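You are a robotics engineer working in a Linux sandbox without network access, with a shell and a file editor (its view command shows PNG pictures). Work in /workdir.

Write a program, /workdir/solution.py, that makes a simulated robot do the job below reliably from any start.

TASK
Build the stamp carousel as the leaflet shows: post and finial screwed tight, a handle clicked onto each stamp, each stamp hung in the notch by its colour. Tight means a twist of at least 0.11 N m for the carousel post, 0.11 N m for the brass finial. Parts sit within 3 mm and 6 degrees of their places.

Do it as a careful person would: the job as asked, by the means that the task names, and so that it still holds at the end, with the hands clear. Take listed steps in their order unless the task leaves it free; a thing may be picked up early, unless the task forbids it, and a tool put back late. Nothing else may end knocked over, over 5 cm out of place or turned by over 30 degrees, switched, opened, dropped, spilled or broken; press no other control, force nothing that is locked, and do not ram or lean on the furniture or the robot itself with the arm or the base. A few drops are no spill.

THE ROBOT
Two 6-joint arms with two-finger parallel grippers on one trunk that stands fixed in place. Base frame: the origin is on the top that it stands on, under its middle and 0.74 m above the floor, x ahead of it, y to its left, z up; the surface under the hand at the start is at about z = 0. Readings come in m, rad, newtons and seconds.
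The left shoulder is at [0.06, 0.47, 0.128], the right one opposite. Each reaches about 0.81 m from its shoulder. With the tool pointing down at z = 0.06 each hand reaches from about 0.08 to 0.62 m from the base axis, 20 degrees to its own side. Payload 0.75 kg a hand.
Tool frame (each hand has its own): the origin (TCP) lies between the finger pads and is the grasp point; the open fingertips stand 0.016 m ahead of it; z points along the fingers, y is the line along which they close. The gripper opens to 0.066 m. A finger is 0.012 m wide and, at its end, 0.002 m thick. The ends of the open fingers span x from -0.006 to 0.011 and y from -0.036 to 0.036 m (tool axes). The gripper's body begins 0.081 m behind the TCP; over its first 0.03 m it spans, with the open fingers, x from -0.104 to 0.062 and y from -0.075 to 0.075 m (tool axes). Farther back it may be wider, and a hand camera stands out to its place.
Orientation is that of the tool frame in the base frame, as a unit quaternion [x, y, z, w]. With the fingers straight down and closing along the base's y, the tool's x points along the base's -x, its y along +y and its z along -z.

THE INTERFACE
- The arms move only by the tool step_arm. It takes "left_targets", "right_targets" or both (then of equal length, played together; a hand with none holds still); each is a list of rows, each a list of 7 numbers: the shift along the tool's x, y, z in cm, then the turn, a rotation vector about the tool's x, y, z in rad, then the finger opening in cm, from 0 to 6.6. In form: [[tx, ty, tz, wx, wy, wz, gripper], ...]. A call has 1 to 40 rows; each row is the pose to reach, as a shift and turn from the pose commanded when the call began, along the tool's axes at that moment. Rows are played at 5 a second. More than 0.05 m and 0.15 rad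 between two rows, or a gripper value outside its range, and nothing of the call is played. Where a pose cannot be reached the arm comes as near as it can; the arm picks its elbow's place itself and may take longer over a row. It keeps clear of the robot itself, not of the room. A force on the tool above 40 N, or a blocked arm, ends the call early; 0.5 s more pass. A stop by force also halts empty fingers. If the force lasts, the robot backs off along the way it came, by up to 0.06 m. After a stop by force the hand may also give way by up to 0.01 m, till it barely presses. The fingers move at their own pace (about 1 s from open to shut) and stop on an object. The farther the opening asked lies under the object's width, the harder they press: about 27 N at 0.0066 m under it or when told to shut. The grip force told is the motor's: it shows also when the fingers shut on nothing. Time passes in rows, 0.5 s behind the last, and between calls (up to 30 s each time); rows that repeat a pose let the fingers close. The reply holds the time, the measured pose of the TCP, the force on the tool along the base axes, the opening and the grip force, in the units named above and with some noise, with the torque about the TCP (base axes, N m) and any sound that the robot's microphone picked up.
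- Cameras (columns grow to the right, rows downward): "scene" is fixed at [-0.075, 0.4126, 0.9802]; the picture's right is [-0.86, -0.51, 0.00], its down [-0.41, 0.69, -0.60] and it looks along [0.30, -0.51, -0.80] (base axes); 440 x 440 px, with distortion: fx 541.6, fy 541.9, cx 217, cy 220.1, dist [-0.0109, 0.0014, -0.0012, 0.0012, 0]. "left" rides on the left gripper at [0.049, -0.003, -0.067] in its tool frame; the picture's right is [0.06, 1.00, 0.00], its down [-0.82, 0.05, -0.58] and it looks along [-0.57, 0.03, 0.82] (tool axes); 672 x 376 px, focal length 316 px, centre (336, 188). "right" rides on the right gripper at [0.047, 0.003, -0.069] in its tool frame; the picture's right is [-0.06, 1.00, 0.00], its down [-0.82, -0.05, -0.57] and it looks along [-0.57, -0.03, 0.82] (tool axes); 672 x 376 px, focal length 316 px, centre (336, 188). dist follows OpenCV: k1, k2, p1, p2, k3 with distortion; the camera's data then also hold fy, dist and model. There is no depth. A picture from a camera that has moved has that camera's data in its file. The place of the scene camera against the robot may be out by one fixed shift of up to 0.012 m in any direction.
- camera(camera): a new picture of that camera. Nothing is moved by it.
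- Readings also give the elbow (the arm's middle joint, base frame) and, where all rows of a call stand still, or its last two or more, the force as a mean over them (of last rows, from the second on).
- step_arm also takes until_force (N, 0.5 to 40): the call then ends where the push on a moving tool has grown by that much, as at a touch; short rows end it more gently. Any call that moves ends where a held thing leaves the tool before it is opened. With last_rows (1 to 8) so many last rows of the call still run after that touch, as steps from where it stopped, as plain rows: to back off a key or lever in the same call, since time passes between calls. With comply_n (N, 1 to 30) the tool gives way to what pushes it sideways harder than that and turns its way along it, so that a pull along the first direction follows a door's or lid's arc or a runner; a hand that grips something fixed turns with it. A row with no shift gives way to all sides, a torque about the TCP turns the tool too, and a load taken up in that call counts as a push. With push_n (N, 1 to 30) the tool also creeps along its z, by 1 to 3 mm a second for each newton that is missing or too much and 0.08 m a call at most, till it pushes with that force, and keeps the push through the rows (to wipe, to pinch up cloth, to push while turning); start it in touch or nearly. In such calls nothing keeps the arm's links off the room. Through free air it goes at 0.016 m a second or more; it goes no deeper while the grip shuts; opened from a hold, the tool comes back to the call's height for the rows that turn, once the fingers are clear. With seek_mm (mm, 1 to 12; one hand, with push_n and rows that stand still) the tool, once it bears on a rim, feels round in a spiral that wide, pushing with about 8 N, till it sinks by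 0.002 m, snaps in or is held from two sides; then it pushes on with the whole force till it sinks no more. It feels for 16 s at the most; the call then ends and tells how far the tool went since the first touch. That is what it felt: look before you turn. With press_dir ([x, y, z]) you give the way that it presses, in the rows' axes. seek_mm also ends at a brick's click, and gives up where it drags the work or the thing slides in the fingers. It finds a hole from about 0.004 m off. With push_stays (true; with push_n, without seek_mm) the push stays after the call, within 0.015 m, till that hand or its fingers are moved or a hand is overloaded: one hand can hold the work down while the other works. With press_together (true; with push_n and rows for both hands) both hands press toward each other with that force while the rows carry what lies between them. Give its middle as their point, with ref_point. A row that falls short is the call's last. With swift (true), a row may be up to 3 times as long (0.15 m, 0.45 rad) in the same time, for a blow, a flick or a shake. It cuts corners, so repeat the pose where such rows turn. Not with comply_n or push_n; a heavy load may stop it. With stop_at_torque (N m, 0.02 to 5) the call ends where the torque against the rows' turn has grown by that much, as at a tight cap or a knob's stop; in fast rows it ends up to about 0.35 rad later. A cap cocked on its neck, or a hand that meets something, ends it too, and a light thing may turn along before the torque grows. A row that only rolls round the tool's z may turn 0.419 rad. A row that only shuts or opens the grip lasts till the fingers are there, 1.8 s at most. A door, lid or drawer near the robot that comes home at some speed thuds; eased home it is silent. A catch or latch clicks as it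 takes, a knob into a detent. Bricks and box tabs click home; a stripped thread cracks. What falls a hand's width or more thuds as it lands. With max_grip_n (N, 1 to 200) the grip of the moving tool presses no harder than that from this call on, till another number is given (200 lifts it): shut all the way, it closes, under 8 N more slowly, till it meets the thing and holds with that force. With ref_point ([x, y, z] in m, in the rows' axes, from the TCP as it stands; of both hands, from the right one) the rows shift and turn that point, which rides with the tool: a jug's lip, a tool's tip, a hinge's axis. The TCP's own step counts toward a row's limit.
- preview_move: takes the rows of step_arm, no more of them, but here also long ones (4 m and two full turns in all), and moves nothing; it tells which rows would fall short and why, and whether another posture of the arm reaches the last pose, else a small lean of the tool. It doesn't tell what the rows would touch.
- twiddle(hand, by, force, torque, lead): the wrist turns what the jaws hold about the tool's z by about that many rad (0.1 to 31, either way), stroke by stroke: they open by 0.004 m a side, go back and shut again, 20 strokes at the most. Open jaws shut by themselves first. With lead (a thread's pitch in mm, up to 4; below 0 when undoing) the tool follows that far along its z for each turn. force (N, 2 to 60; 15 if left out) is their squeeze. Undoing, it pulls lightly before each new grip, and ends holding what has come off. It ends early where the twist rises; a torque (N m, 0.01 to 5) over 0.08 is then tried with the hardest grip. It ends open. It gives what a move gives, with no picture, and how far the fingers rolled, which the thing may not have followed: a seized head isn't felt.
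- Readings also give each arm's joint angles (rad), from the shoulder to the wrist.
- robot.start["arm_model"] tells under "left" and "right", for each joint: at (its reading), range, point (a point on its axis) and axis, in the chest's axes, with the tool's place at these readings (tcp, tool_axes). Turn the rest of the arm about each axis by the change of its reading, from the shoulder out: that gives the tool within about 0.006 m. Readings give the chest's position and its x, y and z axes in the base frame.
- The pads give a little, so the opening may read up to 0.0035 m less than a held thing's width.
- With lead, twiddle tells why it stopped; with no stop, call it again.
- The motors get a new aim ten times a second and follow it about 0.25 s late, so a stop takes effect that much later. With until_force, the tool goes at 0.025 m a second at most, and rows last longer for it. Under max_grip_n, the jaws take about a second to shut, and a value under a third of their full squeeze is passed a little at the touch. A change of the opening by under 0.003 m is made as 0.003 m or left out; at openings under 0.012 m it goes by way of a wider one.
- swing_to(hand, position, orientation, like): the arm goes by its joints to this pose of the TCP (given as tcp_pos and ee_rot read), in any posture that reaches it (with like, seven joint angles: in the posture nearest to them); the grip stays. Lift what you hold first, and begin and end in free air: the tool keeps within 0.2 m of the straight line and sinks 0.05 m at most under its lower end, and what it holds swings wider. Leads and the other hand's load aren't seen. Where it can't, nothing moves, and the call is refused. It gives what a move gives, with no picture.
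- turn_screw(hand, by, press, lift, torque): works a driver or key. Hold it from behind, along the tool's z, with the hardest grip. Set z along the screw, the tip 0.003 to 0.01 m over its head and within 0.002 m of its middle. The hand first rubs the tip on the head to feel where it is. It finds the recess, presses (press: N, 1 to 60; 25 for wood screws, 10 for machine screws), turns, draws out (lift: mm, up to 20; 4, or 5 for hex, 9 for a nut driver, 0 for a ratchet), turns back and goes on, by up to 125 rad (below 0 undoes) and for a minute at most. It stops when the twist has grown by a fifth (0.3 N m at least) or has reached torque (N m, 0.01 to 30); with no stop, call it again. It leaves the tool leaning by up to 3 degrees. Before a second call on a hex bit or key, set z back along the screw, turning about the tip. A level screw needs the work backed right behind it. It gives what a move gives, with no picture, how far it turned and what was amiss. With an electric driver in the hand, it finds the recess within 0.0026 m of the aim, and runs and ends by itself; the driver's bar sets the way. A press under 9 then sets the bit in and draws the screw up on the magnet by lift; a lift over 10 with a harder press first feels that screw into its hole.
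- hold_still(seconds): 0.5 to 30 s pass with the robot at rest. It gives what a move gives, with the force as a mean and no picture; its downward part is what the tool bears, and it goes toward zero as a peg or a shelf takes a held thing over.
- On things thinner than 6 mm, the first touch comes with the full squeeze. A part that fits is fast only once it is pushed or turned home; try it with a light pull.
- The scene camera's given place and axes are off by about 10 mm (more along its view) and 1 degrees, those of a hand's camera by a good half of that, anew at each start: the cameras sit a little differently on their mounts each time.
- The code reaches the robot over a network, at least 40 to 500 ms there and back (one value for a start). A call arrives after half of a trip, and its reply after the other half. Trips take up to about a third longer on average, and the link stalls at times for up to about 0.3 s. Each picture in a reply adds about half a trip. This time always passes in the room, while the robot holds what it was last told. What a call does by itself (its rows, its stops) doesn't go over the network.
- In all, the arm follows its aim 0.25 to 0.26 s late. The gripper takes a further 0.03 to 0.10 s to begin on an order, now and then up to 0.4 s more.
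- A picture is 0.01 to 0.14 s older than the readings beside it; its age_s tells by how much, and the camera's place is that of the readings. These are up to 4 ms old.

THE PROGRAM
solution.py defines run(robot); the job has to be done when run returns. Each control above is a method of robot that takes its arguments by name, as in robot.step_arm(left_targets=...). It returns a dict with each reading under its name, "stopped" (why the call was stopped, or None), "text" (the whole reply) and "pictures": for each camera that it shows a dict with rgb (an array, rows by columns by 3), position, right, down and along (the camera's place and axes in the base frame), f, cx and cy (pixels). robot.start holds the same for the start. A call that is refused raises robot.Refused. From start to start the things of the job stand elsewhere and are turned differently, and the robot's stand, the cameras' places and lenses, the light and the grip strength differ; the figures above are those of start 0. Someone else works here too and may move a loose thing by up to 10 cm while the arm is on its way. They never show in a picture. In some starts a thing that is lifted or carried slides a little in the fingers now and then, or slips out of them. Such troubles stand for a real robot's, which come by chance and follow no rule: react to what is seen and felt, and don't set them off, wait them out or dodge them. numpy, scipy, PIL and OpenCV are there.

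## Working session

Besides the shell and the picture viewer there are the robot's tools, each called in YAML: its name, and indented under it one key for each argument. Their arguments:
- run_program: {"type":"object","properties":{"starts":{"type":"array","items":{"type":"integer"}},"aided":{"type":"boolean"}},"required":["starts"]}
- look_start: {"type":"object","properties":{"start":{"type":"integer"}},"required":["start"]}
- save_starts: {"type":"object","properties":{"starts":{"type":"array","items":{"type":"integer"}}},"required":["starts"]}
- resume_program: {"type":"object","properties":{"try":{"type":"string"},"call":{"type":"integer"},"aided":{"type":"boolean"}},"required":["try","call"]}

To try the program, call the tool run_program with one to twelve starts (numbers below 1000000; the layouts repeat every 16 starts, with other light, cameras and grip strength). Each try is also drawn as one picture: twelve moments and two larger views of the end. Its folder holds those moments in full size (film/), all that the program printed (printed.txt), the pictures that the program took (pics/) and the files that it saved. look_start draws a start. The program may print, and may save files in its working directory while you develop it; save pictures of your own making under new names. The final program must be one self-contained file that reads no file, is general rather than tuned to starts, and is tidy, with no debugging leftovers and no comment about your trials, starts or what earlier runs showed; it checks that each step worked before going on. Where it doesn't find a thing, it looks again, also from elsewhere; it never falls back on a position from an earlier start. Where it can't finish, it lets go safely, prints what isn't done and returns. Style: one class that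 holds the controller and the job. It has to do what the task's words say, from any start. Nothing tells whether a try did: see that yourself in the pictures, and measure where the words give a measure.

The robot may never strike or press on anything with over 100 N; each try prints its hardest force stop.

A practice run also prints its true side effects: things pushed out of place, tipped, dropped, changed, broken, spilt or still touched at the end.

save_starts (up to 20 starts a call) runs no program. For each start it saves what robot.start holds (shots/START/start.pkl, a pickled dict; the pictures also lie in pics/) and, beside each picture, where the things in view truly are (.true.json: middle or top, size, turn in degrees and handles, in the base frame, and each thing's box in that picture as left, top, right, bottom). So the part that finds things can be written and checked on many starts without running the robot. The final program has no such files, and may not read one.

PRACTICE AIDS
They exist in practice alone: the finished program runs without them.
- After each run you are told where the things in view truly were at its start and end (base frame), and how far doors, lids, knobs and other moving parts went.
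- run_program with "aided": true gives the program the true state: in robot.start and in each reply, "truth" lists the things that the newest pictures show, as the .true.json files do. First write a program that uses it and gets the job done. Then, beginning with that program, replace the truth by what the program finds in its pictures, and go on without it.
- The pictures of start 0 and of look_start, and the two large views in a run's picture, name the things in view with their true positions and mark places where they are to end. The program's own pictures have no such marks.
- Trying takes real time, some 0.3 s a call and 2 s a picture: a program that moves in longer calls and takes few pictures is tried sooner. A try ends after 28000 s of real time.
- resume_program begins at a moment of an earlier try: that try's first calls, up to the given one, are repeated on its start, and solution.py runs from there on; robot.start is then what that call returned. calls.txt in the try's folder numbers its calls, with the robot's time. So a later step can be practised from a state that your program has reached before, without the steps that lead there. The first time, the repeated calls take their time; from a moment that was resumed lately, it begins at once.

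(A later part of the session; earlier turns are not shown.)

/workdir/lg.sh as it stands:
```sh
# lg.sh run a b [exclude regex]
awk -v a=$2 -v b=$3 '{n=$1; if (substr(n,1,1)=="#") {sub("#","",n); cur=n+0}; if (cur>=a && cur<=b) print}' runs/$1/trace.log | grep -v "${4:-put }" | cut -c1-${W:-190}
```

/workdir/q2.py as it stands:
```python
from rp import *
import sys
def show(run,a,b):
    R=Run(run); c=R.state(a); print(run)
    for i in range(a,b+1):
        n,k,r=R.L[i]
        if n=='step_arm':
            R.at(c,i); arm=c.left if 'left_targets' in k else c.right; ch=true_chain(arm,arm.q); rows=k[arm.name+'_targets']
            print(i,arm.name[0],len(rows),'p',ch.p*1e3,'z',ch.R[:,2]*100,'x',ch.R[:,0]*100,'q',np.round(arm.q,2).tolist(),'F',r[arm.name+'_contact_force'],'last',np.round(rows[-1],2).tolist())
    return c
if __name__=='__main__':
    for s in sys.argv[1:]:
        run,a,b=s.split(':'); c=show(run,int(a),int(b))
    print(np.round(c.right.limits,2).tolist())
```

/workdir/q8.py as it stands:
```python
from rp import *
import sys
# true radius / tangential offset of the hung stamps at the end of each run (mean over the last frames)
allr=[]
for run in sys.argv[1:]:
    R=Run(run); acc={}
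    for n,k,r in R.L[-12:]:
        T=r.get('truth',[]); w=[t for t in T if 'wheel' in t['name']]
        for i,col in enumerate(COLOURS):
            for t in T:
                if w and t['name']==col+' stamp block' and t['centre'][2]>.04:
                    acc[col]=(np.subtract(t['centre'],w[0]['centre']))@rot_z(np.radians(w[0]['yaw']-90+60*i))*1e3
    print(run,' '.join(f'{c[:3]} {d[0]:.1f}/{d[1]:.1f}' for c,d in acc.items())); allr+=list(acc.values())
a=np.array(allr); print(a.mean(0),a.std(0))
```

run_program:
  starts: [76,77,78,79,80,81,82,83,84,85,86,87]
  aided: true

```text
start 76: the program ran to its end; ended at 1327 s after 846 calls; force stops 0; side effects: none; picture: runs/040_start76/film.png
truly, at the start (base frame, m): carousel foot middle [0.336, -0.134, 0.019], turned 131.0 degrees; carousel wheel middle [0.418, -0.407, 0.012], turned 16.0 degrees; red stamp block middle [0.452, -0.262, 0.015], turned -157.0 degrees; yellow stamp block middle [0.16, -0.12, 0.015], turned 65.0 degrees; green stamp block middle [0.155, -0.317, 0.015], turned -35.0 degrees; blue stamp block middle [0.243, 0.159, 0.015], turned 29.0 degrees; purple stamp block middle [0.253, 0.091, 0.015], turned 19.0 degrees; pink stamp block middle [0.414, 0.193, 0.015], turned 10.0 degrees; carousel post middle [0.219, -0.233, 0.053], turned 104.0 degrees; brass finial middle [0.242, -0.423, 0.014], turned 31.0 degrees; stamp handle middle [0.361, 0.07, 0.012], turned -120.0 degrees; stamp handle middle [0.318, 0.047, 0.011], turned 159.0 degrees; stamp handle middle [0.451, 0.009, 0.021], turned 142.0 degrees; stamp handle middle [0.48, 0.11, 0.038], turned 90.0 degrees; stamp handle middle [0.48, 0.055, 0.038], turned 90.0 degrees; stamp handle middle [0.492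, -0.11, 0.012], turned 110.0 degrees
truly, at the end (base frame, m): carousel foot middle [0.336, -0.134, 0.019], turned 137.0 degrees; carousel wheel middle [0.336, -0.134, 0.108], turned 52.0 degrees; green stamp block middle [0.343, -0.077, 0.062], turned -46.0 degrees; blue stamp block middle [0.29, -0.099, 0.062], turned 96.0 degrees; purple stamp block middle [0.282, -0.156, 0.062], turned -49.0 degrees; pink stamp block middle [0.328, -0.191, 0.062], turned 68.0 degrees; carousel post middle [0.336, -0.134, 0.079], turned 109.0 degrees; brass finial middle [0.336, -0.134, 0.134], turned 21.0 degrees; stamp handle middle [0.343, -0.077, 0.094], turned -111.0 degrees; stamp handle middle [0.29, -0.099, 0.094], turned 138.0 degrees; stamp handle middle [0.328, -0.191, 0.094], turned 147.0 degrees; stamp handle middle [0.389, -0.113, 0.094], turned -105.0 degrees; stamp handle middle [0.382, -0.17, 0.094], turned 101.0 degrees; stamp handle middle [0.282, -0.156, 0.094], turned -118.0 degrees; iron chase middle [0.332, 0.455, 0.009], turned -90.0 degrees; letter t block middle [0.265, 0.32, 0.012], turned -86.0 degrees
#141 Trouble: the finial is not where it was
#630 Trouble: the fingers have missed the handle
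#845 The carousel is built.
#846 TRUE red r58 t-0 z-46 tilt0; yel r57 t-0 z-46 tilt0; gre r57 t1 z-46 tilt0; blu r58 t1 z-46 tilt0; pur r58 t0 z-46 tilt0
#846 clock 1326.2 cpu 87 calls 846

start 77: the program ran to its end; ended at 1038 s after 820 calls; force stops 0; side effects: none; picture: runs/040_start77/film.png
truly, at the start (base frame, m): carousel foot middle [0.427, -0.189, 0.019], turned 170.0 degrees; carousel wheel middle [0.391, -0.401, 0.012], turned -44.0 degrees; red stamp block middle [0.228, -0.061, 0.015], turned -27.0 degrees; yellow stamp block middle [0.304, -0.077, 0.015], turned -120.0 degrees; green stamp block middle [0.204, 0.151, 0.015], turned 159.0 degrees; blue stamp block middle [0.272, 0.132, 0.015], turned 17.0 degrees; purple stamp block middle [0.591, 0.145, 0.015], turned -150.0 degrees; pink stamp block middle [0.256, 0.045, 0.015], turned 60.0 degrees; carousel post middle [0.193, -0.176, 0.053], turned 127.0 degrees; stamp handle middle [0.409, 0.18, 0.011], turned 15.0 degrees; stamp handle middle [0.361, 0.108, 0.022], turned 80.0 degrees; stamp handle middle [0.372, -0.039, 0.011], turned -24.0 degrees; stamp handle middle [0.428, 0.124, 0.038], turned 90.0 degrees; stamp handle middle [0.446, 0.074, 0.021], turned 161.0 degrees; stamp handle middle [0.405, -0.02, 0.016], turned -154.0 degrees; peg board middle [0.398, 0.069, 0.009], turned -90.0 degrees
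truly, at the end (base frame, m): carousel foot middle [0.427, -0.191, 0.019], turned 177.0 degrees; carousel wheel middle [0.426, -0.191, 0.108], turned -17.0 degrees; red stamp block middle [0.409, -0.247, 0.062], turned 122.0 degrees; yellow stamp block middle [0.466, -0.233, 0.062], turned -49.0 degrees; purple stamp block middle [0.386, -0.149, 0.062], turned 35.0 degrees; pink stamp block middle [0.37, -0.205, 0.062], turned -142.0 degrees; brass finial middle [0.427, -0.191, 0.134], turned -127.0 degrees; stamp handle middle [0.37, -0.205, 0.094], turned -126.0 degrees; stamp handle middle [0.386, -0.149, 0.094], turned 107.0 degrees; iron chase middle [0.332, 0.455, 0.009], turned -90.0 degrees; letter t block middle [0.265, 0.32, 0.012], turned -86.0 degrees; letter y block middle [0.34, 0.32, 0.012], turned -93.0 degrees; red wedge middle [0.415, 0.32, 0.011], turned -96.0 degrees; letter u block middle [0.265, 0.255, 0.012], turned -88.0 degrees; letter a block middle [0.34, 0.255, 0.012], turned -83.0 degrees; red wedge middle [0.415, 0.255, 0.011], turned -84.0 degrees
#819 The carousel is built.
#820 TRUE red r59 t0 z-46 tilt0; yel r58 t1 z-46 tilt0; pin r58 t1 z-46 tilt0
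#820 clock 1038.0 cpu 65 calls 820

start 78: the program ran to its end; ended at 1078 s after 835 calls; force stops 0; side effects: none; picture: runs/040_start78/film.png
truly, at the start (base frame, m): carousel foot middle [0.378, -0.143, 0.019], turned -87.0 degrees; carousel wheel middle [0.348, -0.432, 0.012], turned 80.0 degrees; red stamp block middle [0.176, 0.213, 0.015], turned 116.0 degrees; yellow stamp block middle [0.148, 0.028, 0.015], turned -47.0 degrees; green stamp block middle [0.358, 0.185, 0.015], turned 165.0 degrees; blue stamp block middle [0.119, -0.069, 0.015], turned 8.0 degrees; purple stamp block middle [0.232, 0.028, 0.015], turned -153.0 degrees; pink stamp block middle [0.269, -0.283, 0.015], turned -10.0 degrees; carousel post middle [0.359, -0.311, 0.053], turned 53.0 degrees; stamp handle middle [0.362, 0.115, 0.011], turned 149.0 degrees; stamp handle middle [0.426, 0.065, 0.022], turned -90.0 degrees; stamp handle middle [0.351, 0.025, 0.011], turned -14.0 degrees; stamp handle middle [0.538, 0.109, 0.011], turned -122.0 degrees; stamp handle middle [0.48, 0.055, 0.038], turned 90.0 degrees; stamp handle middle [0.495, -0.066, 0.011], turned 40.0 degrees; peg board middle [0.45, 0.055, 0.009], turned -90.0 degrees
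truly, at the end (base frame, m): carousel foot middle [0.379, -0.144, 0.019], turned -89.0 degrees; carousel wheel middle [0.379, -0.145, 0.108], turned 115.0 degrees; yellow stamp block middle [0.384, -0.088, 0.062], turned 31.0 degrees; green stamp block middle [0.331, -0.112, 0.062], turned -22.0 degrees; blue stamp block middle [0.326, -0.17, 0.062], turned 19.0 degrees; purple stamp block middle [0.374, -0.202, 0.062], turned -133.0 degrees; pink stamp block middle [0.425, -0.178, 0.062], turned 79.0 degrees; carousel post middle [0.379, -0.144, 0.079], turned 54.0 degrees; brass finial middle [0.379, -0.144, 0.134], turned -30.0 degrees; stamp handle middle [0.331, -0.112, 0.094], turned 24.0 degrees; stamp handle middle [0.326, -0.17, 0.094], turned 41.0 degrees; stamp handle middle [0.425, -0.178, 0.094], turned -17.0 degrees; stamp handle middle [0.374, -0.202, 0.094], turned 52.0 degrees; stamp handle middle [0.384, -0.088, 0.094], turned -83.0 degrees; stamp handle middle [0.431, -0.121, 0.094], turned 127.0 degrees; iron chase middle [0.332, 0.455, 0.009], turned -90.0 degrees
#452 Trouble: the green is not where it was
#834 The carousel is built.
#835 TRUE yel r57 t-0 z-46 tilt0; gre r58 t0 z-46 tilt0; blu r59 t0 z-46 tilt0; pin r57 t-1 z-46 tilt0
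#835 clock 1077.4 cpu 75 calls 835

start 79: the program ran to its end; ended at 1161 s after 907 calls; force stops 0; side effects: none; picture: runs/040_start79/film.png
truly, at the start (base frame, m): carousel foot middle [0.105, -0.16, 0.019], turned 177.0 degrees; carousel wheel middle [0.37, -0.342, 0.012], turned -3.0 degrees; red stamp block middle [0.359, -0.184, 0.015], turned -17.0 degrees; yellow stamp block middle [0.55, 0.065, 0.015], turned -146.0 degrees; green stamp block middle [0.238, -0.197, 0.015], turned -65.0 degrees; blue stamp block middle [0.288, 0.141, 0.015], turned 38.0 degrees; purple stamp block middle [0.109, 0.01, 0.015], turned 149.0 degrees; pink stamp block middle [0.262, -0.096, 0.015], turned 4.0 degrees; carousel post middle [0.219, -0.316, 0.053], turned 66.0 degrees; brass finial middle [0.13, -0.367, 0.014], turned -161.0 degrees; stamp handle middle [0.331, 0.108, 0.011], turned -96.0 degrees; stamp handle middle [0.286, 0.005, 0.012], turned -21.0 degrees; stamp handle middle [0.354, -0.103, 0.011], turned 48.0 degrees; stamp handle middle [0.404, 0.114, 0.012], turned 137.0 degrees; stamp handle middle [0.437, 0.048, 0.022], turned 111.0 degrees; stamp handle middle [0.419, -0.109, 0.011], turned -121.0 degrees
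truly, at the end (base frame, m): carousel foot middle [0.218, -0.125, 0.019], turned 176.0 degrees; carousel wheel middle [0.219, -0.125, 0.108], turned 38.0 degrees; red stamp block middle [0.253, -0.171, 0.062], turned -63.0 degrees; purple stamp block middle [0.162, -0.134, 0.062], turned -112.0 degrees; pink stamp block middle [0.198, -0.179, 0.062], turned 6.0 degrees; brass finial middle [0.218, -0.125, 0.134], turned -25.0 degrees; stamp handle middle [0.183, -0.079, 0.094], turned -18.0 degrees; stamp handle middle [0.276, -0.117, 0.094], turned 92.0 degrees; stamp handle middle [0.253, -0.171, 0.094], turned 59.0 degrees; stamp handle middle [0.241, -0.07, 0.094], turned -92.0 degrees; stamp handle middle [0.198, -0.179, 0.094], turned 82.0 degrees; stamp handle middle [0.162, -0.134, 0.094], turned -172.0 degrees; iron chase middle [0.282, 0.405, 0.009], turned -90.0 degrees; letter y block middle [0.29, 0.27, 0.012], turned -93.0 degrees; red wedge middle [0.365, 0.27, 0.011], turned -96.0 degrees; letter t block middle [0.215, 0.27, 0.012], turned -86.0 degrees
#36 Trouble: the green is not where it was
#906 The carousel is built.
#907 TRUE red r57 t-2 z-46 tilt0; yel r58 t-0 z-46 tilt0; pur r58 t1 z-46 tilt0; pin r58 t1 z-46 tilt0
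#907 clock 1160.8 cpu 77 calls 907

start 80: the program ran to its end; ended at 1524 s after 921 calls; force stops 0; side effects: none; picture: runs/040_start80/film.png
truly, at the start (base frame, m): carousel foot middle [0.264, -0.175, 0.019], turned 45.0 degrees; carousel wheel middle [0.423, -0.415, 0.012], turned 5.0 degrees; red stamp block middle [0.218, -0.015, 0.015], turned 58.0 degrees; yellow stamp block middle [0.277, 0.067, 0.015], turned -104.0 degrees; green stamp block middle [0.165, -0.31, 0.015], turned 108.0 degrees; blue stamp block middle [0.198, 0.078, 0.015], turned -26.0 degrees; purple stamp block middle [0.199, 0.152, 0.015], turned -133.0 degrees; pink stamp block middle [0.455, 0.105, 0.015], turned -94.0 degrees; carousel post middle [0.259, -0.339, 0.053], turned 105.0 degrees; brass finial middle [0.289, -0.423, 0.014], turned -102.0 degrees; stamp handle middle [0.418, 0.02, 0.022], turned 13.0 degrees; stamp handle middle [0.356, 0.0, 0.012], turned 159.0 degrees; stamp handle middle [0.415, -0.115, 0.012], turned -99.0 degrees; stamp handle middle [0.544, 0.075, 0.011], turned 159.0 degrees; stamp handle middle [0.465, -0.011, 0.038], turned 90.0 degrees; stamp handle middle [0.48, -0.158, 0.011], turned -60.0 degrees
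truly, at the end (base frame, m): carousel foot middle [0.265, -0.173, 0.019], turned 44.0 degrees; carousel wheel middle [0.265, -0.173, 0.108], turned 53.0 degrees; red stamp block middle [0.311, -0.207, 0.062], turned -16.0 degrees; blue stamp block middle [0.219, -0.138, 0.062], turned 64.0 degrees; purple stamp block middle [0.21, -0.196, 0.062], turned -30.0 degrees; pink stamp block middle [0.257, -0.23, 0.062], turned -175.0 degrees; brass finial middle [0.265, -0.173, 0.134], turned 105.0 degrees; stamp handle middle [0.318, -0.151, 0.094], turned 146.0 degrees; stamp handle middle [0.219, -0.138, 0.094], turned 148.0 degrees; stamp handle middle [0.21, -0.196, 0.094], turned 44.0 degrees; stamp handle middle [0.257, -0.23, 0.094], turned -59.0 degrees; stamp handle middle [0.311, -0.207, 0.094], turned 39.0 degrees; stamp handle middle [0.271, -0.115, 0.094], turned -152.0 degrees; iron chase middle [0.332, 0.405, 0.009], turned -90.0 degrees; letter t block middle [0.265, 0.27, 0.012], turned -86.0 degrees; letter y block middle [0.34, 0.27, 0.012], turned -93.0 degrees
#753 Trouble: the pink is not where it was
#920 The carousel is built.
#921 TRUE red r57 t1 z-46 tilt0; yel r57 t-0 z-46 tilt0; blu r58 t-0 z-46 tilt0; pur r60 t-0 z-46 tilt0
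#921 clock 1523.0 cpu 90 calls 921

start 81: the program ran to its end; ended at 1022 s after 773 calls; force stops 0; side effects: none; picture: runs/040_start81/film.png
truly, at the start (base frame, m): carousel foot middle [0.341, -0.211, 0.019], turned -11.0 degrees; carousel wheel middle [0.391, -0.445, 0.012], turned -170.0 degrees; red stamp block middle [0.184, -0.231, 0.015], turned -75.0 degrees; yellow stamp block middle [0.228, 0.069, 0.015], turned 19.0 degrees; green stamp block middle [0.315, 0.077, 0.015], turned 34.0 degrees; blue stamp block middle [0.602, 0.069, 0.015], turned 142.0 degrees; purple stamp block middle [0.203, -0.052, 0.015], turned 68.0 degrees; pink stamp block middle [0.265, -0.103, 0.015], turned 86.0 degrees; carousel post middle [0.254, -0.358, 0.053], turned 59.0 degrees; brass finial middle [0.201, -0.319, 0.014], turned -26.0 degrees; stamp handle middle [0.351, 0.085, 0.012], turned -28.0 degrees; stamp handle middle [0.366, -0.025, 0.012], turned -18.0 degrees; stamp handle middle [0.421, -0.105, 0.011], turned -82.0 degrees; stamp handle middle [0.48, 0.06, 0.038], turned 90.0 degrees; stamp handle middle [0.48, 0.005, 0.038], turned 90.0 degrees; stamp handle middle [0.516, -0.076, 0.011], turned -28.0 degrees
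truly, at the end (base frame, m): carousel foot middle [0.34, -0.21, 0.019], turned -12.0 degrees; carousel wheel middle [0.34, -0.21, 0.108], turned -135.0 degrees; red stamp block middle [0.298, -0.169, 0.062], turned 170.0 degrees; yellow stamp block middle [0.284, -0.225, 0.062], turned 26.0 degrees; green stamp block middle [0.325, -0.265, 0.062], turned -91.0 degrees; blue stamp block middle [0.38, -0.25, 0.062], turned 143.0 degrees; purple stamp block middle [0.395, -0.195, 0.062], turned -121.0 degrees; pink stamp block middle [0.354, -0.154, 0.062], turned -75.0 degrees; brass finial middle [0.34, -0.21, 0.134], turned 140.0 degrees; stamp handle middle [0.325, -0.265, 0.094], turned -83.0 degrees; stamp handle middle [0.395, -0.195, 0.094], turned 168.0 degrees; stamp handle middle [0.354, -0.154, 0.094], turned -85.0 degrees; stamp handle middle [0.284, -0.225, 0.094], turned -158.0 degrees; stamp handle middle [0.298, -0.169, 0.094], turned -147.0 degrees; stamp handle middle [0.38, -0.25, 0.094], turned 36.0 degrees; iron chase middle [0.332, 0.405, 0.009], turned -90.0 degrees
#772 The carousel is built.
#773 TRUE red r59 t1 z-46 tilt0; yel r58 t-0 z-46 tilt0; blu r57 t-0 z-46 tilt0; pur r57 t0 z-46 tilt0; pin r58 t1 z-46 tilt0
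#773 clock 1021.7 cpu 78 calls 773

start 82: the program ran to its end; ended at 1395 s after 848 calls; force stops 0; side effects: none; picture: runs/040_start82/film.png
truly, at the start (base frame, m): carousel foot middle [0.424, -0.227, 0.019], turned -18.0 degrees; carousel wheel middle [0.386, -0.415, 0.012], turned 172.0 degrees; red stamp block middle [0.536, 0.141, 0.015], turned 84.0 degrees; yellow stamp block middle [0.254, -0.129, 0.015], turned -54.0 degrees; green stamp block middle [0.192, -0.112, 0.015], turned -99.0 degrees; blue stamp block middle [0.203, -0.023, 0.015], turned -138.0 degrees; purple stamp block middle [0.185, 0.083, 0.015], turned -139.0 degrees; pink stamp block middle [0.351, 0.196, 0.015], turned 58.0 degrees; carousel post middle [0.149, -0.212, 0.053], turned 75.0 degrees; stamp handle middle [0.346, 0.126, 0.019], turned 39.0 degrees; stamp handle middle [0.305, 0.053, 0.012], turned 173.0 degrees; stamp handle middle [0.335, -0.055, 0.011], turned -95.0 degrees; stamp handle middle [0.418, 0.105, 0.038], turned 97.0 degrees; stamp handle middle [0.424, 0.05, 0.038], turned 97.0 degrees; stamp handle middle [0.448, -0.091, 0.011], turned -63.0 degrees; peg board middle [0.394, 0.047, 0.009], turned -83.0 degrees
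truly, at the end (base frame, m): carousel foot middle [0.423, -0.226, 0.019], turned -20.0 degrees; carousel wheel middle [0.423, -0.226, 0.108], turned -162.0 degrees; yellow stamp block middle [0.365, -0.214, 0.062], turned -115.0 degrees; blue stamp block middle [0.44, -0.281, 0.062], turned -81.0 degrees; pink stamp block middle [0.461, -0.183, 0.062], turned -3.0 degrees; brass finial middle [0.423, -0.226, 0.134], turned 120.0 degrees; stamp handle middle [0.44, -0.281, 0.094], turned 104.0 degrees; stamp handle middle [0.461, -0.183, 0.094], turned 73.0 degrees; stamp handle middle [0.365, -0.214, 0.094], turned 169.0 degrees; stamp handle middle [0.405, -0.171, 0.094], turned 14.0 degrees; stamp handle middle [0.479, -0.238, 0.094], turned 8.0 degrees; iron chase middle [0.332, 0.455, 0.009], turned -90.0 degrees; letter t block middle [0.265, 0.32, 0.012], turned -86.0 degrees; letter y block middle [0.34, 0.32, 0.012], turned -93.0 degrees; red wedge middle [0.415, 0.32, 0.011], turned -96.0 degrees; letter u block middle [0.265, 0.255, 0.012], turned -88.0 degrees
#152 Trouble: the finial is not where it was
#847 The carousel is built.
#848 TRUE yel r59 t0 z-46 tilt0; pur r57 t-0 z-46 tilt0; pin r57 t1 z-46 tilt0
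#848 clock 1393.7 cpu 65 calls 848

start 83: the program ran to its end; ended at 1132 s after 868 calls; force stops 0; side effects: none; picture: runs/040_start83/film.png
truly, at the start (base frame, m): carousel foot middle [0.357, -0.179, 0.019], turned -93.0 degrees; carousel wheel middle [0.355, -0.38, 0.012], turned -45.0 degrees; red stamp block middle [0.282, 0.123, 0.015], turned 125.0 degrees; yellow stamp block middle [0.341, 0.059, 0.015], turned 76.0 degrees; green stamp block middle [0.214, 0.065, 0.015], turned 141.0 degrees; blue stamp block middle [0.172, -0.173, 0.015], turned -10.0 degrees; purple stamp block middle [0.231, -0.077, 0.015], turned -168.0 degrees; pink stamp block middle [0.479, -0.154, 0.015], turned 9.0 degrees; carousel post middle [0.181, -0.26, 0.053], turned 66.0 degrees; brass finial middle [0.083, -0.303, 0.014], turned 61.0 degrees; stamp handle middle [0.423, 0.116, 0.016], turned 1.0 degrees; stamp handle middle [0.428, 0.045, 0.021], turned 84.0 degrees; stamp handle middle [0.412, -0.035, 0.022], turned -42.0 degrees; stamp handle middle [0.485, 0.201, 0.011], turned 120.0 degrees; stamp handle middle [0.506, 0.005, 0.016], turned -55.0 degrees; stamp handle middle [0.518, -0.027, 0.016], turned 19.0 degrees
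truly, at the end (base frame, m): carousel foot middle [0.356, -0.179, 0.019], turned -94.0 degrees; carousel wheel middle [0.357, -0.179, 0.108], turned -7.0 degrees; red stamp block middle [0.349, -0.236, 0.062], turned 96.0 degrees; blue stamp block middle [0.364, -0.121, 0.062], turned 166.0 degrees; purple stamp block middle [0.311, -0.144, 0.062], turned -126.0 degrees; pink stamp block middle [0.303, -0.2, 0.062], turned 30.0 degrees; brass finial middle [0.356, -0.179, 0.134], turned -154.0 degrees; stamp handle middle [0.402, -0.214, 0.094], turned 159.0 degrees; stamp handle middle [0.364, -0.121, 0.094], turned -107.0 degrees; stamp handle middle [0.349, -0.236, 0.094], turned 101.0 degrees; stamp handle middle [0.409, -0.156, 0.094], turned -167.0 degrees; stamp handle middle [0.311, -0.144, 0.094], turned -130.0 degrees; stamp handle middle [0.303, -0.2, 0.094], turned 119.0 degrees; iron chase middle [0.332, 0.455, 0.009], turned -90.0 degrees; letter t block middle [0.265, 0.32, 0.012], turned -86.0 degrees; letter y block middle [0.34, 0.32, 0.012], turned -93.0 degrees
#715 Trouble: the handle is not where it was
#753 Trouble: the handle has been moved
#867 The carousel is built.
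#868 TRUE yel r57 t-1 z-46 tilt0; blu r58 t0 z-46 tilt0; pur r58 t-0 z-46 tilt0; pin r58 t-2 z-46 tilt0
#868 clock 1132.0 cpu 93 calls 868

start 84: the program ran to its end; ended at 1270 s after 963 calls; force stops 0; side effects: none; picture: runs/040_start84/film.png
truly, at the start (base frame, m): carousel foot middle [0.24, -0.161, 0.019], turned -129.0 degrees; carousel wheel middle [0.374, -0.399, 0.012], turned 97.0 degrees; red stamp block middle [0.178, 0.119, 0.015], turned -166.0 degrees; yellow stamp block middle [0.558, 0.162, 0.015], turned 166.0 degrees; green stamp block middle [0.279, 0.038, 0.015], turned -120.0 degrees; blue stamp block middle [0.436, -0.231, 0.015], turned 88.0 degrees; purple stamp block middle [0.195, -0.029, 0.015], turned 157.0 degrees; carousel post middle [0.245, -0.302, 0.053], turned 85.0 degrees; brass finial middle [0.184, -0.363, 0.014], turned 149.0 degrees; stamp handle middle [0.342, 0.13, 0.011], turned 109.0 degrees; stamp handle middle [0.391, 0.061, 0.038], turned 82.0 degrees; stamp handle middle [0.315, -0.028, 0.011], turned 60.0 degrees; stamp handle middle [0.447, 0.104, 0.021], turned 127.0 degrees; stamp handle middle [0.46, 0.044, 0.022], turned 19.0 degrees; stamp handle middle [0.474, -0.108, 0.011], turned -42.0 degrees; peg board middle [0.42, 0.057, 0.009], turned -98.0 degrees
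truly, at the end (base frame, m): carousel foot middle [0.24, -0.16, 0.019], turned -130.0 degrees; carousel wheel middle [0.24, -0.16, 0.108], turned 142.0 degrees; red stamp block middle [0.276, -0.115, 0.062], turned -175.0 degrees; yellow stamp block middle [0.218, -0.107, 0.062], turned 122.0 degrees; green stamp block middle [0.183, -0.153, 0.062], turned 18.0 degrees; blue stamp block middle [0.205, -0.206, 0.062], turned 118.0 degrees; purple stamp block middle [0.261, -0.214, 0.062], turned -37.0 degrees; pink stamp block middle [0.297, -0.168, 0.062], turned 78.0 degrees; carousel post middle [0.24, -0.16, 0.079], turned 90.0 degrees; brass finial middle [0.24, -0.16, 0.134], turned 133.0 degrees; stamp handle middle [0.297, -0.168, 0.094], turned -172.0 degrees; stamp handle middle [0.276, -0.115, 0.094], turned -6.0 degrees; stamp handle middle [0.183, -0.153, 0.094], turned 157.0 degrees; stamp handle middle [0.218, -0.107, 0.094], turned 126.0 degrees; stamp handle middle [0.205, -0.206, 0.094], turned 31.0 degrees; stamp handle middle [0.261, -0.214, 0.094], turned -82.0 degrees
#144 Trouble: the right arm was stopped: out of reach
#184 Trouble: the right arm was stopped: out of reach
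#222 Trouble: the right arm was stopped: out of reach
#536 Trouble: the handle has slipped out of the hand
#659 Trouble: the wheel is not where it was
#962 The carousel is built.
#963 TRUE red r58 t-1 z-46 tilt0; yel r57 t1 z-46 tilt0; gre r57 t1 z-46 tilt0; blu r58 t1 z-46 tilt0; pur r58 t-1 z-46 tilt0; pin r58 t0 z-46 tilt0
#963 clock 1270.3 cpu 97 calls 963

start 85: the program ran to its end; ended at 1243 s after 837 calls; force stops 0; side effects: none; picture: runs/040_start85/film.png
truly, at the start (base frame, m): carousel foot middle [0.372, -0.137, 0.019], turned 5.0 degrees; carousel wheel middle [0.364, -0.301, 0.012], turned -84.0 degrees; red stamp block middle [0.564, 0.164, 0.015], turned -110.0 degrees; yellow stamp block middle [0.134, 0.093, 0.015], turned -128.0 degrees; green stamp block middle [0.289, 0.141, 0.015], turned 129.0 degrees; blue stamp block middle [0.288, 0.027, 0.015], turned 13.0 degrees; purple stamp block middle [0.487, -0.153, 0.015], turned 56.0 degrees; pink stamp block middle [0.212, -0.113, 0.015], turned -23.0 degrees; carousel post middle [0.176, -0.261, 0.053], turned 83.0 degrees; brass finial middle [0.219, -0.337, 0.014], turned -141.0 degrees; stamp handle middle [0.383, 0.202, 0.011], turned -169.0 degrees; stamp handle middle [0.388, 0.061, 0.019], turned 125.0 degrees; stamp handle middle [0.365, -0.027, 0.012], turned -120.0 degrees; stamp handle middle [0.493, 0.106, 0.022], turned 56.0 degrees; stamp handle middle [0.48, 0.055, 0.038], turned 90.0 degrees; stamp handle middle [0.48, 0.0, 0.038], turned 90.0 degrees
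truly, at the end (base frame, m): carousel foot middle [0.372, -0.137, 0.019], turned 7.0 degrees; carousel wheel middle [0.372, -0.137, 0.108], turned -69.0 degrees; red stamp block middle [0.319, -0.157, 0.062], turned 159.0 degrees; yellow stamp block middle [0.364, -0.193, 0.062], turned 40.0 degrees; pink stamp block middle [0.327, -0.1, 0.062], turned 4.0 degrees; carousel post middle [0.372, -0.137, 0.079], turned -175.0 degrees; brass finial middle [0.372, -0.137, 0.134], turned 22.0 degrees; stamp handle middle [0.425, -0.116, 0.094], turned 162.0 degrees; stamp handle middle [0.381, -0.08, 0.094], turned -87.0 degrees; stamp handle middle [0.319, -0.157, 0.094], turned -27.0 degrees; stamp handle middle [0.327, -0.1, 0.094], turned -126.0 degrees; stamp handle middle [0.417, -0.173, 0.094], turned 23.0 degrees; stamp handle middle [0.364, -0.193, 0.094], turned 160.0 degrees; iron chase middle [0.332, 0.455, 0.009], turned -90.0 degrees; letter t block middle [0.265, 0.32, 0.012], turned -86.0 degrees; letter y block middle [0.34, 0.32, 0.012], turned -93.0 degrees
#593 Trouble: the handle is not where it was
#836 The carousel is built.
#837 TRUE red r57 t-0 z-46 tilt0; yel r57 t1 z-46 tilt0; gre r58 t0 z-46 tilt0; blu r57 t1 z-46 tilt0; pin r58 t-0 z-46 tilt0
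#837 clock 1242.8 cpu 85 calls 837

start 86: the program ran to its end; ended at 1083 s after 817 calls; force stops 0; side effects: none; picture: runs/040_start86/film.png
truly, at the start (base frame, m): carousel foot middle [0.344, -0.138, 0.019], turned -106.0 degrees; carousel wheel middle [0.336, -0.422, 0.012], turned 14.0 degrees; red stamp block middle [0.298, 0.117, 0.015], turned 171.0 degrees; yellow stamp block middle [0.274, -0.005, 0.015], turned -92.0 degrees; green stamp block middle [0.121, -0.007, 0.015], turned 99.0 degrees; blue stamp block middle [0.303, 0.185, 0.015], turned 7.0 degrees; purple stamp block middle [0.2, 0.043, 0.015], turned -124.0 degrees; pink stamp block middle [0.175, -0.104, 0.015], turned -178.0 degrees; carousel post middle [0.175, -0.192, 0.053], turned 118.0 degrees; stamp handle middle [0.385, 0.191, 0.012], turned -77.0 degrees; stamp handle middle [0.361, 0.077, 0.012], turned 135.0 degrees; stamp handle middle [0.367, -0.006, 0.011], turned -128.0 degrees; stamp handle middle [0.47, 0.097, 0.022], turned -63.0 degrees; stamp handle middle [0.443, 0.031, 0.022], turned 23.0 degrees; stamp handle middle [0.455, -0.093, 0.012], turned -117.0 degrees; peg board middle [0.45, 0.055, 0.009], turned -90.0 degrees
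truly, at the end (base frame, m): carousel foot middle [0.343, -0.137, 0.019], turned -105.0 degrees; carousel wheel middle [0.343, -0.137, 0.108], turned 52.0 degrees; yellow stamp block middle [0.396, -0.116, 0.062], turned 48.0 degrees; green stamp block middle [0.351, -0.081, 0.062], turned 148.0 degrees; blue stamp block middle [0.298, -0.102, 0.062], turned -93.0 degrees; purple stamp block middle [0.289, -0.159, 0.062], turned -89.0 degrees; pink stamp block middle [0.335, -0.194, 0.062], turned -170.0 degrees; carousel post middle [0.343, -0.137, 0.079], turned 95.0 degrees; brass finial middle [0.343, -0.137, 0.134], turned 42.0 degrees; stamp handle middle [0.396, -0.116, 0.094], turned 81.0 degrees; stamp handle middle [0.289, -0.159, 0.094], turned -115.0 degrees; stamp handle middle [0.388, -0.173, 0.094], turned -76.0 degrees; stamp handle middle [0.335, -0.194, 0.094], turned 56.0 degrees; stamp handle middle [0.351, -0.081, 0.094], turned -11.0 degrees; stamp handle middle [0.298, -0.102, 0.094], turned 179.0 degrees; iron chase middle [0.332, 0.455, 0.009], turned -90.0 degrees
#816 The carousel is built.
#817 TRUE red r58 t-1 z-46 tilt0; yel r57 t-0 z-46 tilt0; gre r57 t-0 z-46 tilt0; blu r57 t0 z-46 tilt0; pur r58 t0 z-46 tilt0; pin r58 t0 z-46 tilt0
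#817 clock 1083.2 cpu 70 calls 817

start 87: the program ran to its end; ended at 1201 s after 794 calls; force stops 0; side effects: none; picture: runs/040_start87/film.png
truly, at the start (base frame, m): carousel foot middle [0.335, -0.145, 0.019], turned -90.0 degrees; carousel wheel middle [0.36, -0.338, 0.012], turned -91.0 degrees; red stamp block middle [0.325, 0.2, 0.015], turned -172.0 degrees; yellow stamp block middle [0.218, 0.009, 0.015], turned 20.0 degrees; green stamp block middle [0.35, -0.03, 0.015], turned 73.0 degrees; blue stamp block middle [0.433, -0.072, 0.015], turned 81.0 degrees; purple stamp block middle [0.181, 0.078, 0.015], turned -51.0 degrees; pink stamp block middle [0.465, -0.222, 0.015], turned 14.0 degrees; carousel post middle [0.189, -0.209, 0.053], turned 73.0 degrees; brass finial middle [0.075, -0.181, 0.014], turned 83.0 degrees; stamp handle middle [0.36, 0.114, 0.011], turned -7.0 degrees; stamp handle middle [0.42, 0.055, 0.038], turned 90.0 degrees; stamp handle middle [0.455, -0.044, 0.011], turned -78.0 degrees; stamp handle middle [0.48, 0.183, 0.011], turned -119.0 degrees; stamp handle middle [0.48, 0.055, 0.038], turned 90.0 degrees; stamp handle middle [0.508, -0.065, 0.011], turned -55.0 degrees
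truly, at the end (base frame, m): carousel foot middle [0.334, -0.145, 0.019], turned -79.0 degrees; carousel wheel middle [0.334, -0.145, 0.108], turned -60.0 degrees; red stamp block middle [0.284, -0.175, 0.062], turned -75.0 degrees; yellow stamp block middle [0.334, -0.203, 0.062], turned 120.0 degrees; pink stamp block middle [0.284, -0.116, 0.062], turned -159.0 degrees; brass finial middle [0.334, -0.145, 0.134], turned -152.0 degrees; stamp handle middle [0.384, -0.173, 0.094], turned 127.0 degrees; stamp handle middle [0.284, -0.175, 0.094], turned 148.0 degrees; stamp handle middle [0.284, -0.116, 0.094], turned -75.0 degrees; stamp handle middle [0.384, -0.116, 0.094], turned -179.0 degrees; stamp handle middle [0.334, -0.203, 0.094], turned -89.0 degrees; stamp handle middle [0.334, -0.087, 0.094], turned -137.0 degrees; iron chase middle [0.332, 0.455, 0.009], turned -90.0 degrees; letter y block middle [0.34, 0.32, 0.012], turned -93.0 degrees; letter t block middle [0.265, 0.32, 0.012], turned -86.0 degrees; red wedge middle [0.415, 0.32, 0.011], turned -96.0 degrees
#793 The carousel is built.
#794 TRUE red r58 t1 z-46 tilt0; yel r58 t-0 z-46 tilt0; gre r57 t1 z-46 tilt0; pin r58 t-0 z-46 tilt0
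#794 clock 1200.5 cpu 75 calls 794
```

```bash
cd /workdir && export OMP_NUM_THREADS=1 OPENBLAS_NUM_THREADS=1; python3 q8.py 040_start{76..87} 2>&1 | cut -c1-170; W=200 bash lg.sh 040_start84 128 262 "put \|press\|lower\|forget" | head -40
```

```text
040_start76 red 58.4/-0.0 yel 57.0/-0.4 gre 57.4/1.0 blu 57.8/0.7 pur 58.3/0.2 pin 57.6/0.0
040_start77 red 58.5/0.1 yel 58.0/0.6 gre 59.9/1.6 blu 57.6/-0.2 pur 58.0/0.6 pin 57.7/1.0
040_start78 red 57.3/-0.2 yel 57.2/-0.0 gre 58.2/0.5 blu 58.6/0.3 pur 57.2/-0.0 pin 56.6/-0.6
040_start79 red 57.2/-1.5 yel 57.6/-0.0 gre 58.3/-0.2 blu 58.4/0.0 pur 57.7/1.0 pin 57.9/0.8
040_start80 red 57.2/0.5 yel 57.4/-0.5 gre 58.3/1.1 blu 57.8/-0.3 pur 59.6/-0.3 pin 57.6/-1.0
040_start81 red 58.7/0.7 yel 58.0/-0.0 gre 57.0/-0.3 blu 56.6/-0.0 pur 57.0/0.3 pin 57.7/1.0
040_start82 red 57.9/0.1 yel 59.2/0.3 gre 58.1/-0.2 blu 57.6/-0.8 pur 57.3/-0.1 pin 57.4/0.5
040_start83 red 57.6/-1.0 yel 57.0/-0.9 gre 56.9/0.9 blu 58.4/0.1 pur 57.8/-0.3 pin 57.9/-1.8
040_start84 red 57.6/-0.7 yel 57.4/0.5 gre 57.4/1.0 blu 57.8/0.7 pur 57.9/-0.8 pin 57.6/0.0
040_start85 yel 56.6/0.9 gre 57.6/0.3 blu 57.0/0.6 pur 57.7/0.0 pin 58.3/-0.4 red 56.6/-0.3
040_start86 red 57.6/-0.7 yel 57.0/-0.4 gre 56.6/-0.1 blu 57.0/0.1 pur 58.3/0.2 pin 57.6/0.0
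040_start87 red 58.3/1.0 yel 58.0/-0.0 gre 57.3/0.8 blu 57.8/0.1 pur 58.0/0.0 pin 57.8/-0.1
[ 57.7   0.1 -46. ] [0.6 0.6 0. ]
    #136 t172 measure_hold  -> wheel[ 250.8 -159.5   96.4] in hand [ 2.6 -0.1  6.9] w28.6 
  #139 t178 release R 50.0 -> wheel[ 250.8 -159.5   96.4]
  #140 t178 spot  wheel[ 250.5 -159.7   96.5] -> wheel[ 250.3 -159.7   96.8]s0.93/6.8
#140 t178 screw_on finial[ 196.1 -363.2   -0. ]
  #140 t178 pick R finial[ 196.1 -363.2   -0. ] lean0 skew0.0 price0.0 c1.9 open39
    #142 t181 spot  finial[ 196.4 -363.2    0. ] -> finial[ 196.5 -363.3    0.4]s0.97/1.0
    #143 t182 settle R [ 198.  -363.4   57. ]  1.5 2 -> [-0.9 -0.2 -0.8]
      #144 TEXT right hand out of reach, approached as far as the arm can: row 3 (row 3: the arm would meet the robot's body; short by 0.012 m and 0.0 rad)
Trouble: the right arm was stopped: out of reach
#144 t184 free_hands 
#146 t186 review 
#180 t231 screw_on finial[ 196.3 -363.2    0. ]
  #180 t231 pick R finial[ 196.3 -363.2    0. ] lean0 skew0.0 price0.0 c1.5 open39
    #182 t236 spot  finial[ 196.2 -363.2    0.1] -> finial[ 196.4 -363.4    0.8]s0.96/1.0
    #183 t237 settle R [ 195.5 -362.1   57.1]  1.5 2 -> [-0.9  0.  -0.4]
      #184 TEXT right hand out of reach, approached as far as the arm can: row 4 (row 4: the arm would meet the robot's body; short by 0.006 m and 0.0 rad)
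Trouble: the right arm was stopped: out of reach
#184 t238 free_hands 
#186 t241 review 
#218 t283 screw_on finial[ 196.4 -363.2    0. ]
  #218 t283 pick R finial[ 196.4 -363.2    0. ] lean0 skew0.0 price0.0 c1.8 open39
    #220 t293 spot  finial[ 196.4 -363.2    0.1] -> finial[ 196.4 -363.1    0.6]s1.00/1.0
    #221 t294 settle R [ 197.4 -364.3   57.1]  1.5 2 -> [ 0.  -0.4 -0.4]
      #222 TEXT right hand out of reach, approached as far as the arm can: row 4 (row 4: the arm would meet the robot's body; short by 0.006 m and 0.0 rad)
Trouble: the right arm was stopped: out of reach
#222 t296 free_hands 
#224 t298 review 
#258 t345 screw_on finial[ 196.3 -363.2    0. ]
  #258 t345 pick R finial[ 196.3 -363.2    0. ] lean0 skew0.0 price0.0 c1.5 open39
    #260 t352 spot  finial[ 196.2 -363.2    0. ] -> finial[ 196.1 -363.4    0.6]s1.00/1.0
    #261 t353 settle R [ 196.4 -361.9   57. ]  1.5 2 -> [ 0.2  0.1 -0.6]
    #262 t354 settle R [ 196.4 -361.9   19.5]  1.5 3 12.0 -> [ 0.5  0.  -0.1]
```

```bash
cd /workdir && export OMP_NUM_THREADS=1 OPENBLAS_NUM_THREADS=1; grep -h -o "#[0-9]* TEXT.*out of reach.*" runs/0[2-4]*/trace.log | wc -l; grep -o "#[0-9]* TEXT.*out of reach.*" runs/03[3-9]*/trace.log runs/04*/trace.log | sed 's/runs.//; s/.trace.log//; s/out of reach, approached as far as the arm can//' | cut -c1-170; python3 q2.py 040_start84:143:144 040_start84:183:184 040_start84:221:222 040_start84:261:262 | cut -c1-170; sed -n 1,105p src/b_arm.py
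```

```text
11
033_start36:#138 TEXT right hand : row 3 (row 3: the arm would meet the robot's body; short by 0.01 m and 0.0 rad)
040_start79:#234 TEXT right hand : row 1 (row 1: the arm can't take that pose from this posture; short by 0.0 m and 0.052 rad)
040_start84:#144 TEXT right hand : row 3 (row 3: the arm would meet the robot's body; short by 0.012 m and 0.0 rad)
040_start84:#184 TEXT right hand : row 4 (row 4: the arm would meet the robot's body; short by 0.006 m and 0.0 rad)
040_start84:#222 TEXT right hand : row 4 (row 4: the arm would meet the robot's body; short by 0.006 m and 0.0 rad)
040_start84
143 r 2 p [ 197.4 -363.4   56.5] z [  -0.1   -0.3 -100. ] x [-99.4  10.8   0. ] q [0.66, -0.45, 2.61, 0.01, 1.03, 0.76] F [0.5, 1.5, 2.6] last [-0.12, 0.1, 1.93, -0.0, 0.
144 r 5 p [ 198.  -362.6   39.6] z [  -0.2   -0.2 -100. ] x [-99.4  10.9   0.1] q [0.66, -0.39, 2.64, 0.01, 0.95, 0.76] F [0.0, 0.1, 1.8] last [-0.23, 0.07, 3.71, 0.0, -0
040_start84
183 r 2 p [ 194.6 -362.1   56.7] z [   0.2   -0.1 -100. ] x [ 59.2 -80.6   0.1] q [0.67, -0.45, 2.62, 0.01, 1.04, -1.54] F [0.0, -0.3, 2.3] last [0.02, -0.04, 2.14, -0.01
184 r 5 p [ 195.6 -362.8   25.7] z [  -0.2   -0.3 -100. ] x [ 58.8 -80.9   0.1] q [0.67, -0.35, 2.67, 0.01, 0.88, -1.54] F [0.6, -0.3, 1.7] last [0.18, -0.21, 3.72, -0.0,
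040_start84
221 r 3 p [ 197.4 -364.7   56.7] z [  -0.3   -0.3 -100. ] x [-65.4  75.6  -0. ] q [0.65, -0.45, 2.61, 0.01, 1.04, 1.5] F [0.2, -0.2, 1.2] last [-0.15, 0.05, 2.14, 0.01, -
222 r 5 p [ 197.3 -364.3   25.1] z [  -0.2   -0.4 -100. ] x [-65.7  75.4  -0.2] q [0.65, -0.34, 2.67, 0.01, 0.88, 1.5] F [1.0, -0.5, 3.3] last [-0.08, 0.18, 3.73, -0.0, -
040_start84
261 r 2 p [ 196.6 -361.8   56.5] z [   0.5   -0.1 -100. ] x [-20.8 -97.8  -0. ] q [0.67, -0.45, 2.61, 0.01, 1.03, -0.7] F [0.2, -0.1, 1.5] last [0.03, -0.12, 2.13, -0.0, 
262 r 5 p [ 196.9 -361.9   19.4] z [  -0.3   -0.1 -100. ] x [-20.9 -97.8   0.1] q [0.66, -0.32, 2.68, 0.02, 0.85, -0.71] F [-0.1, 0.7, 1.6] last [-0.08, -0.17, 3.73, -0.0
[[-2.0, 1.32], [-1.78, 1.18], [0.07, 2.72], [-2.1, 2.1], [-1.79, 2.16], [-3.01, 3.01]]

# ---------------------------------------------------------------------------------------------------------------- the arms

JOINTS = [0, 1, 3, 4, 5, 6]
UPPER_ARM, FOREARM, HAND = np.array([.06, 0, .30]), .30, .20
REACH = norm(UPPER_ARM) + FOREARM
SAG = np.radians([0, -.226, -.145, -1.28, -.615, 0])    # how far each joint trails its aim, per N m of the arm's weight
GIVE = np.radians([.16, .14, .16, .65, .38, .55])       # the same per N m of a load on the tool
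OPEN = .066
INWARD, FOLDED = 1.32, 2.72    # how far an arm may swing toward the trunk, and fold its elbow, and stay clear of the robot
# Where the cameras look over the table from, and where the arms wait: x, y, z of the tool, then heading and lean in degrees.
SURVEY = {
    'left': [(.35, .25, .22, -20, -10), (.36, .07, .20, 30, -10), (.33, .08, .21, -15, 15), (.37, .14, .22, -70, -10),
             (.27, .09, .22, -120, -10), (.20, .24, .22, -100, -10), (.29, .28, .22, -150, -10)],
    'right': [(.36, -.25, .22, -80, -10), (.22, -.40, .22, -20, -10), (.31, -.36, .21, 10, 15), (.24, -.13, .22, -20, -10),
              (.33, -.14, .21, 10, 15), (.33, -.14, .22, 60, -10), (.27, -.10, .22, 120, -10), (.25, -.12, .22, -160, -10),
              (.29, -.37, .22, 150, -10)]}
REST = {'left': (.30, .40, .24, -20, 0), 'right': (.30, -.42, .24, 10, 0)}


def forward(arm, q):
    """The tool's pose at these joint angles, with a point and the axis of each joint."""
    base = rot_z(q[0])
    elbow = arm.shoulder + base @ rot_y(q[1]) @ UPPER_ARM
    fore = base @ rot_y(q[1] + q[2])
    wrist = elbow + fore[:, 2] * FOREARM
    rolled = fore @ rot_z(q[3])
    tool = rolled @ rot_y(q[4]) @ rot_z(q[5])
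    return Record(p=wrist + tool[:, 2] * HAND, R=tool, points=np.array([arm.shoulder, arm.shoulder, elbow, wrist, wrist, wrist]),
                  axes=np.array([UP, base[:, 1], base[:, 1], fore[:, 2], rolled[:, 1], tool[:, 2]]))


def inverse(arm, p, R):
    """The joint angles for tool poses, elbow up and wrist bent downward; not a number where there are none."""
    x, y, z = (p - R[..., 2] * HAND - arm.shoulder).T
    radial, upper = np.hypot(x, y), REACH - FOREARM
    span = np.hypot(radial, z)
    span = np.where((span > .1) & (span < REACH - .004), span, np.nan)
    slope, swing = np.arctan2(radial, z), np.arctan2(y, x)
    shoulder = slope - np.arccos((span ** 2 + upper ** 2 - FOREARM ** 2) / (2 * span * upper)) - np.arctan2(UPPER_ARM[0], UPPER_ARM[2])
    fore = slope + np.arccos((span ** 2 + FOREARM ** 2 - upper ** 2) / (2 * span * FOREARM))
    c, s, cf, sf = np.cos(swing), np.sin(swing), np.cos(fore), np.sin(fore)
    M = (np.array([[cf * c, -s, sf * c], [cf * s, c, sf * s], [-sf, 0 * c, cf]]).T @ R).T
    wrist = np.arctan2(M[2, 1], M[2, 0]), np.arccos(np.clip(M[2, 2], -1, 1)), np.arctan2(M[1, 2], -M[0, 2])
    q = np.array([swing, shoulder, fore - shoulder, *wrist]).T
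    readings = q - arm.cal[:6]
    return np.where(((readings > arm.limits[:, 0]) & (readings < arm.limits[:, 1])).all(-1, keepdims=True), q, np.nan)


def weight(chain):
    """The torque of the arm's own weight on each joint."""
    P = chain.points
    masses = np.array([.8, .7, .6])
    centres = np.array([(P[1] + P[2]) / 2, (P[2] + P[3]) / 2, P[3] + chain.R[:, 2] * .09])
    torque = np.zeros(6)
    for joint, link in ((1, 0), (2, 1), (3, 2), (4, 2)):
        moment = masses[link:] @ (centres[link:] - P[joint])
        torque[joint] = 9.81 * (moment[0] * chain.axes[joint, 1] - moment[1] * chain.axes[joint, 0])
    return torque


def slack(arm, q):
    """How far each joint trails its aim: the part due to weight, and the part due to friction (either way)."""
    load = weight(forward(arm, q))
    return load * SAG, np.radians([.13, .143 + .126 * abs(load[1]), .38, .115, .17, .1])


def bend(arm, load):
    """True joint angles minus their readings under this load, as calibrated."""
    return arm.cal[:6] + load * arm.cal[[12, 12, 13, 14, 14, 14]]


def true_chain(arm, q):
    return forward(arm, q + bend(arm, weight(forward(arm, q))))


def solve(arm, p, R):
    """The joint readings at which the tool truly has this pose, or None."""
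    q = inverse(arm, p, R)
    return None if np.isnan(q[0]) else q - bend(arm, weight(forward(arm, q)))


def subdivide(arm, path, shift, turn):
    """The path after its first posture, with postures put in so that the tool's steps stay within these bounds."""
    steps = []
    for first, last in zip(path, path[1:]):
        chains = [forward(arm, q) for q in np.linspace(first, last, 9 if abs(last - first).max() > .15 else 2)]
        need = max(max(norm(a.p - b.p) / shift, norm(rotvec(a.R.T @ b.R)) / turn) for a, b in zip(chains, chains[1:]))
        steps += list(np.linspace(first, last, int(need * (len(chains) - 1)) + 2)[1:])
    return steps


def station(arm, pose, twist=0.):
    yaw, lean = np.radians(pose[3:])
    return solve(arm, np.array(pose[:3]), facing(yaw + twist, lean))


def tool_pose(reply, hand):
    return np.array(reply[hand + '_tcp_pos']), Rotation.from_quat(reply[hand + '_ee_rot']).as_matrix()


def camera_pose(picture):
    axes = np.array([picture['right'], picture['down'], picture['along']]).T
    return np.array(picture['position']), Rotation.from_matrix(axes).as_matrix()
```

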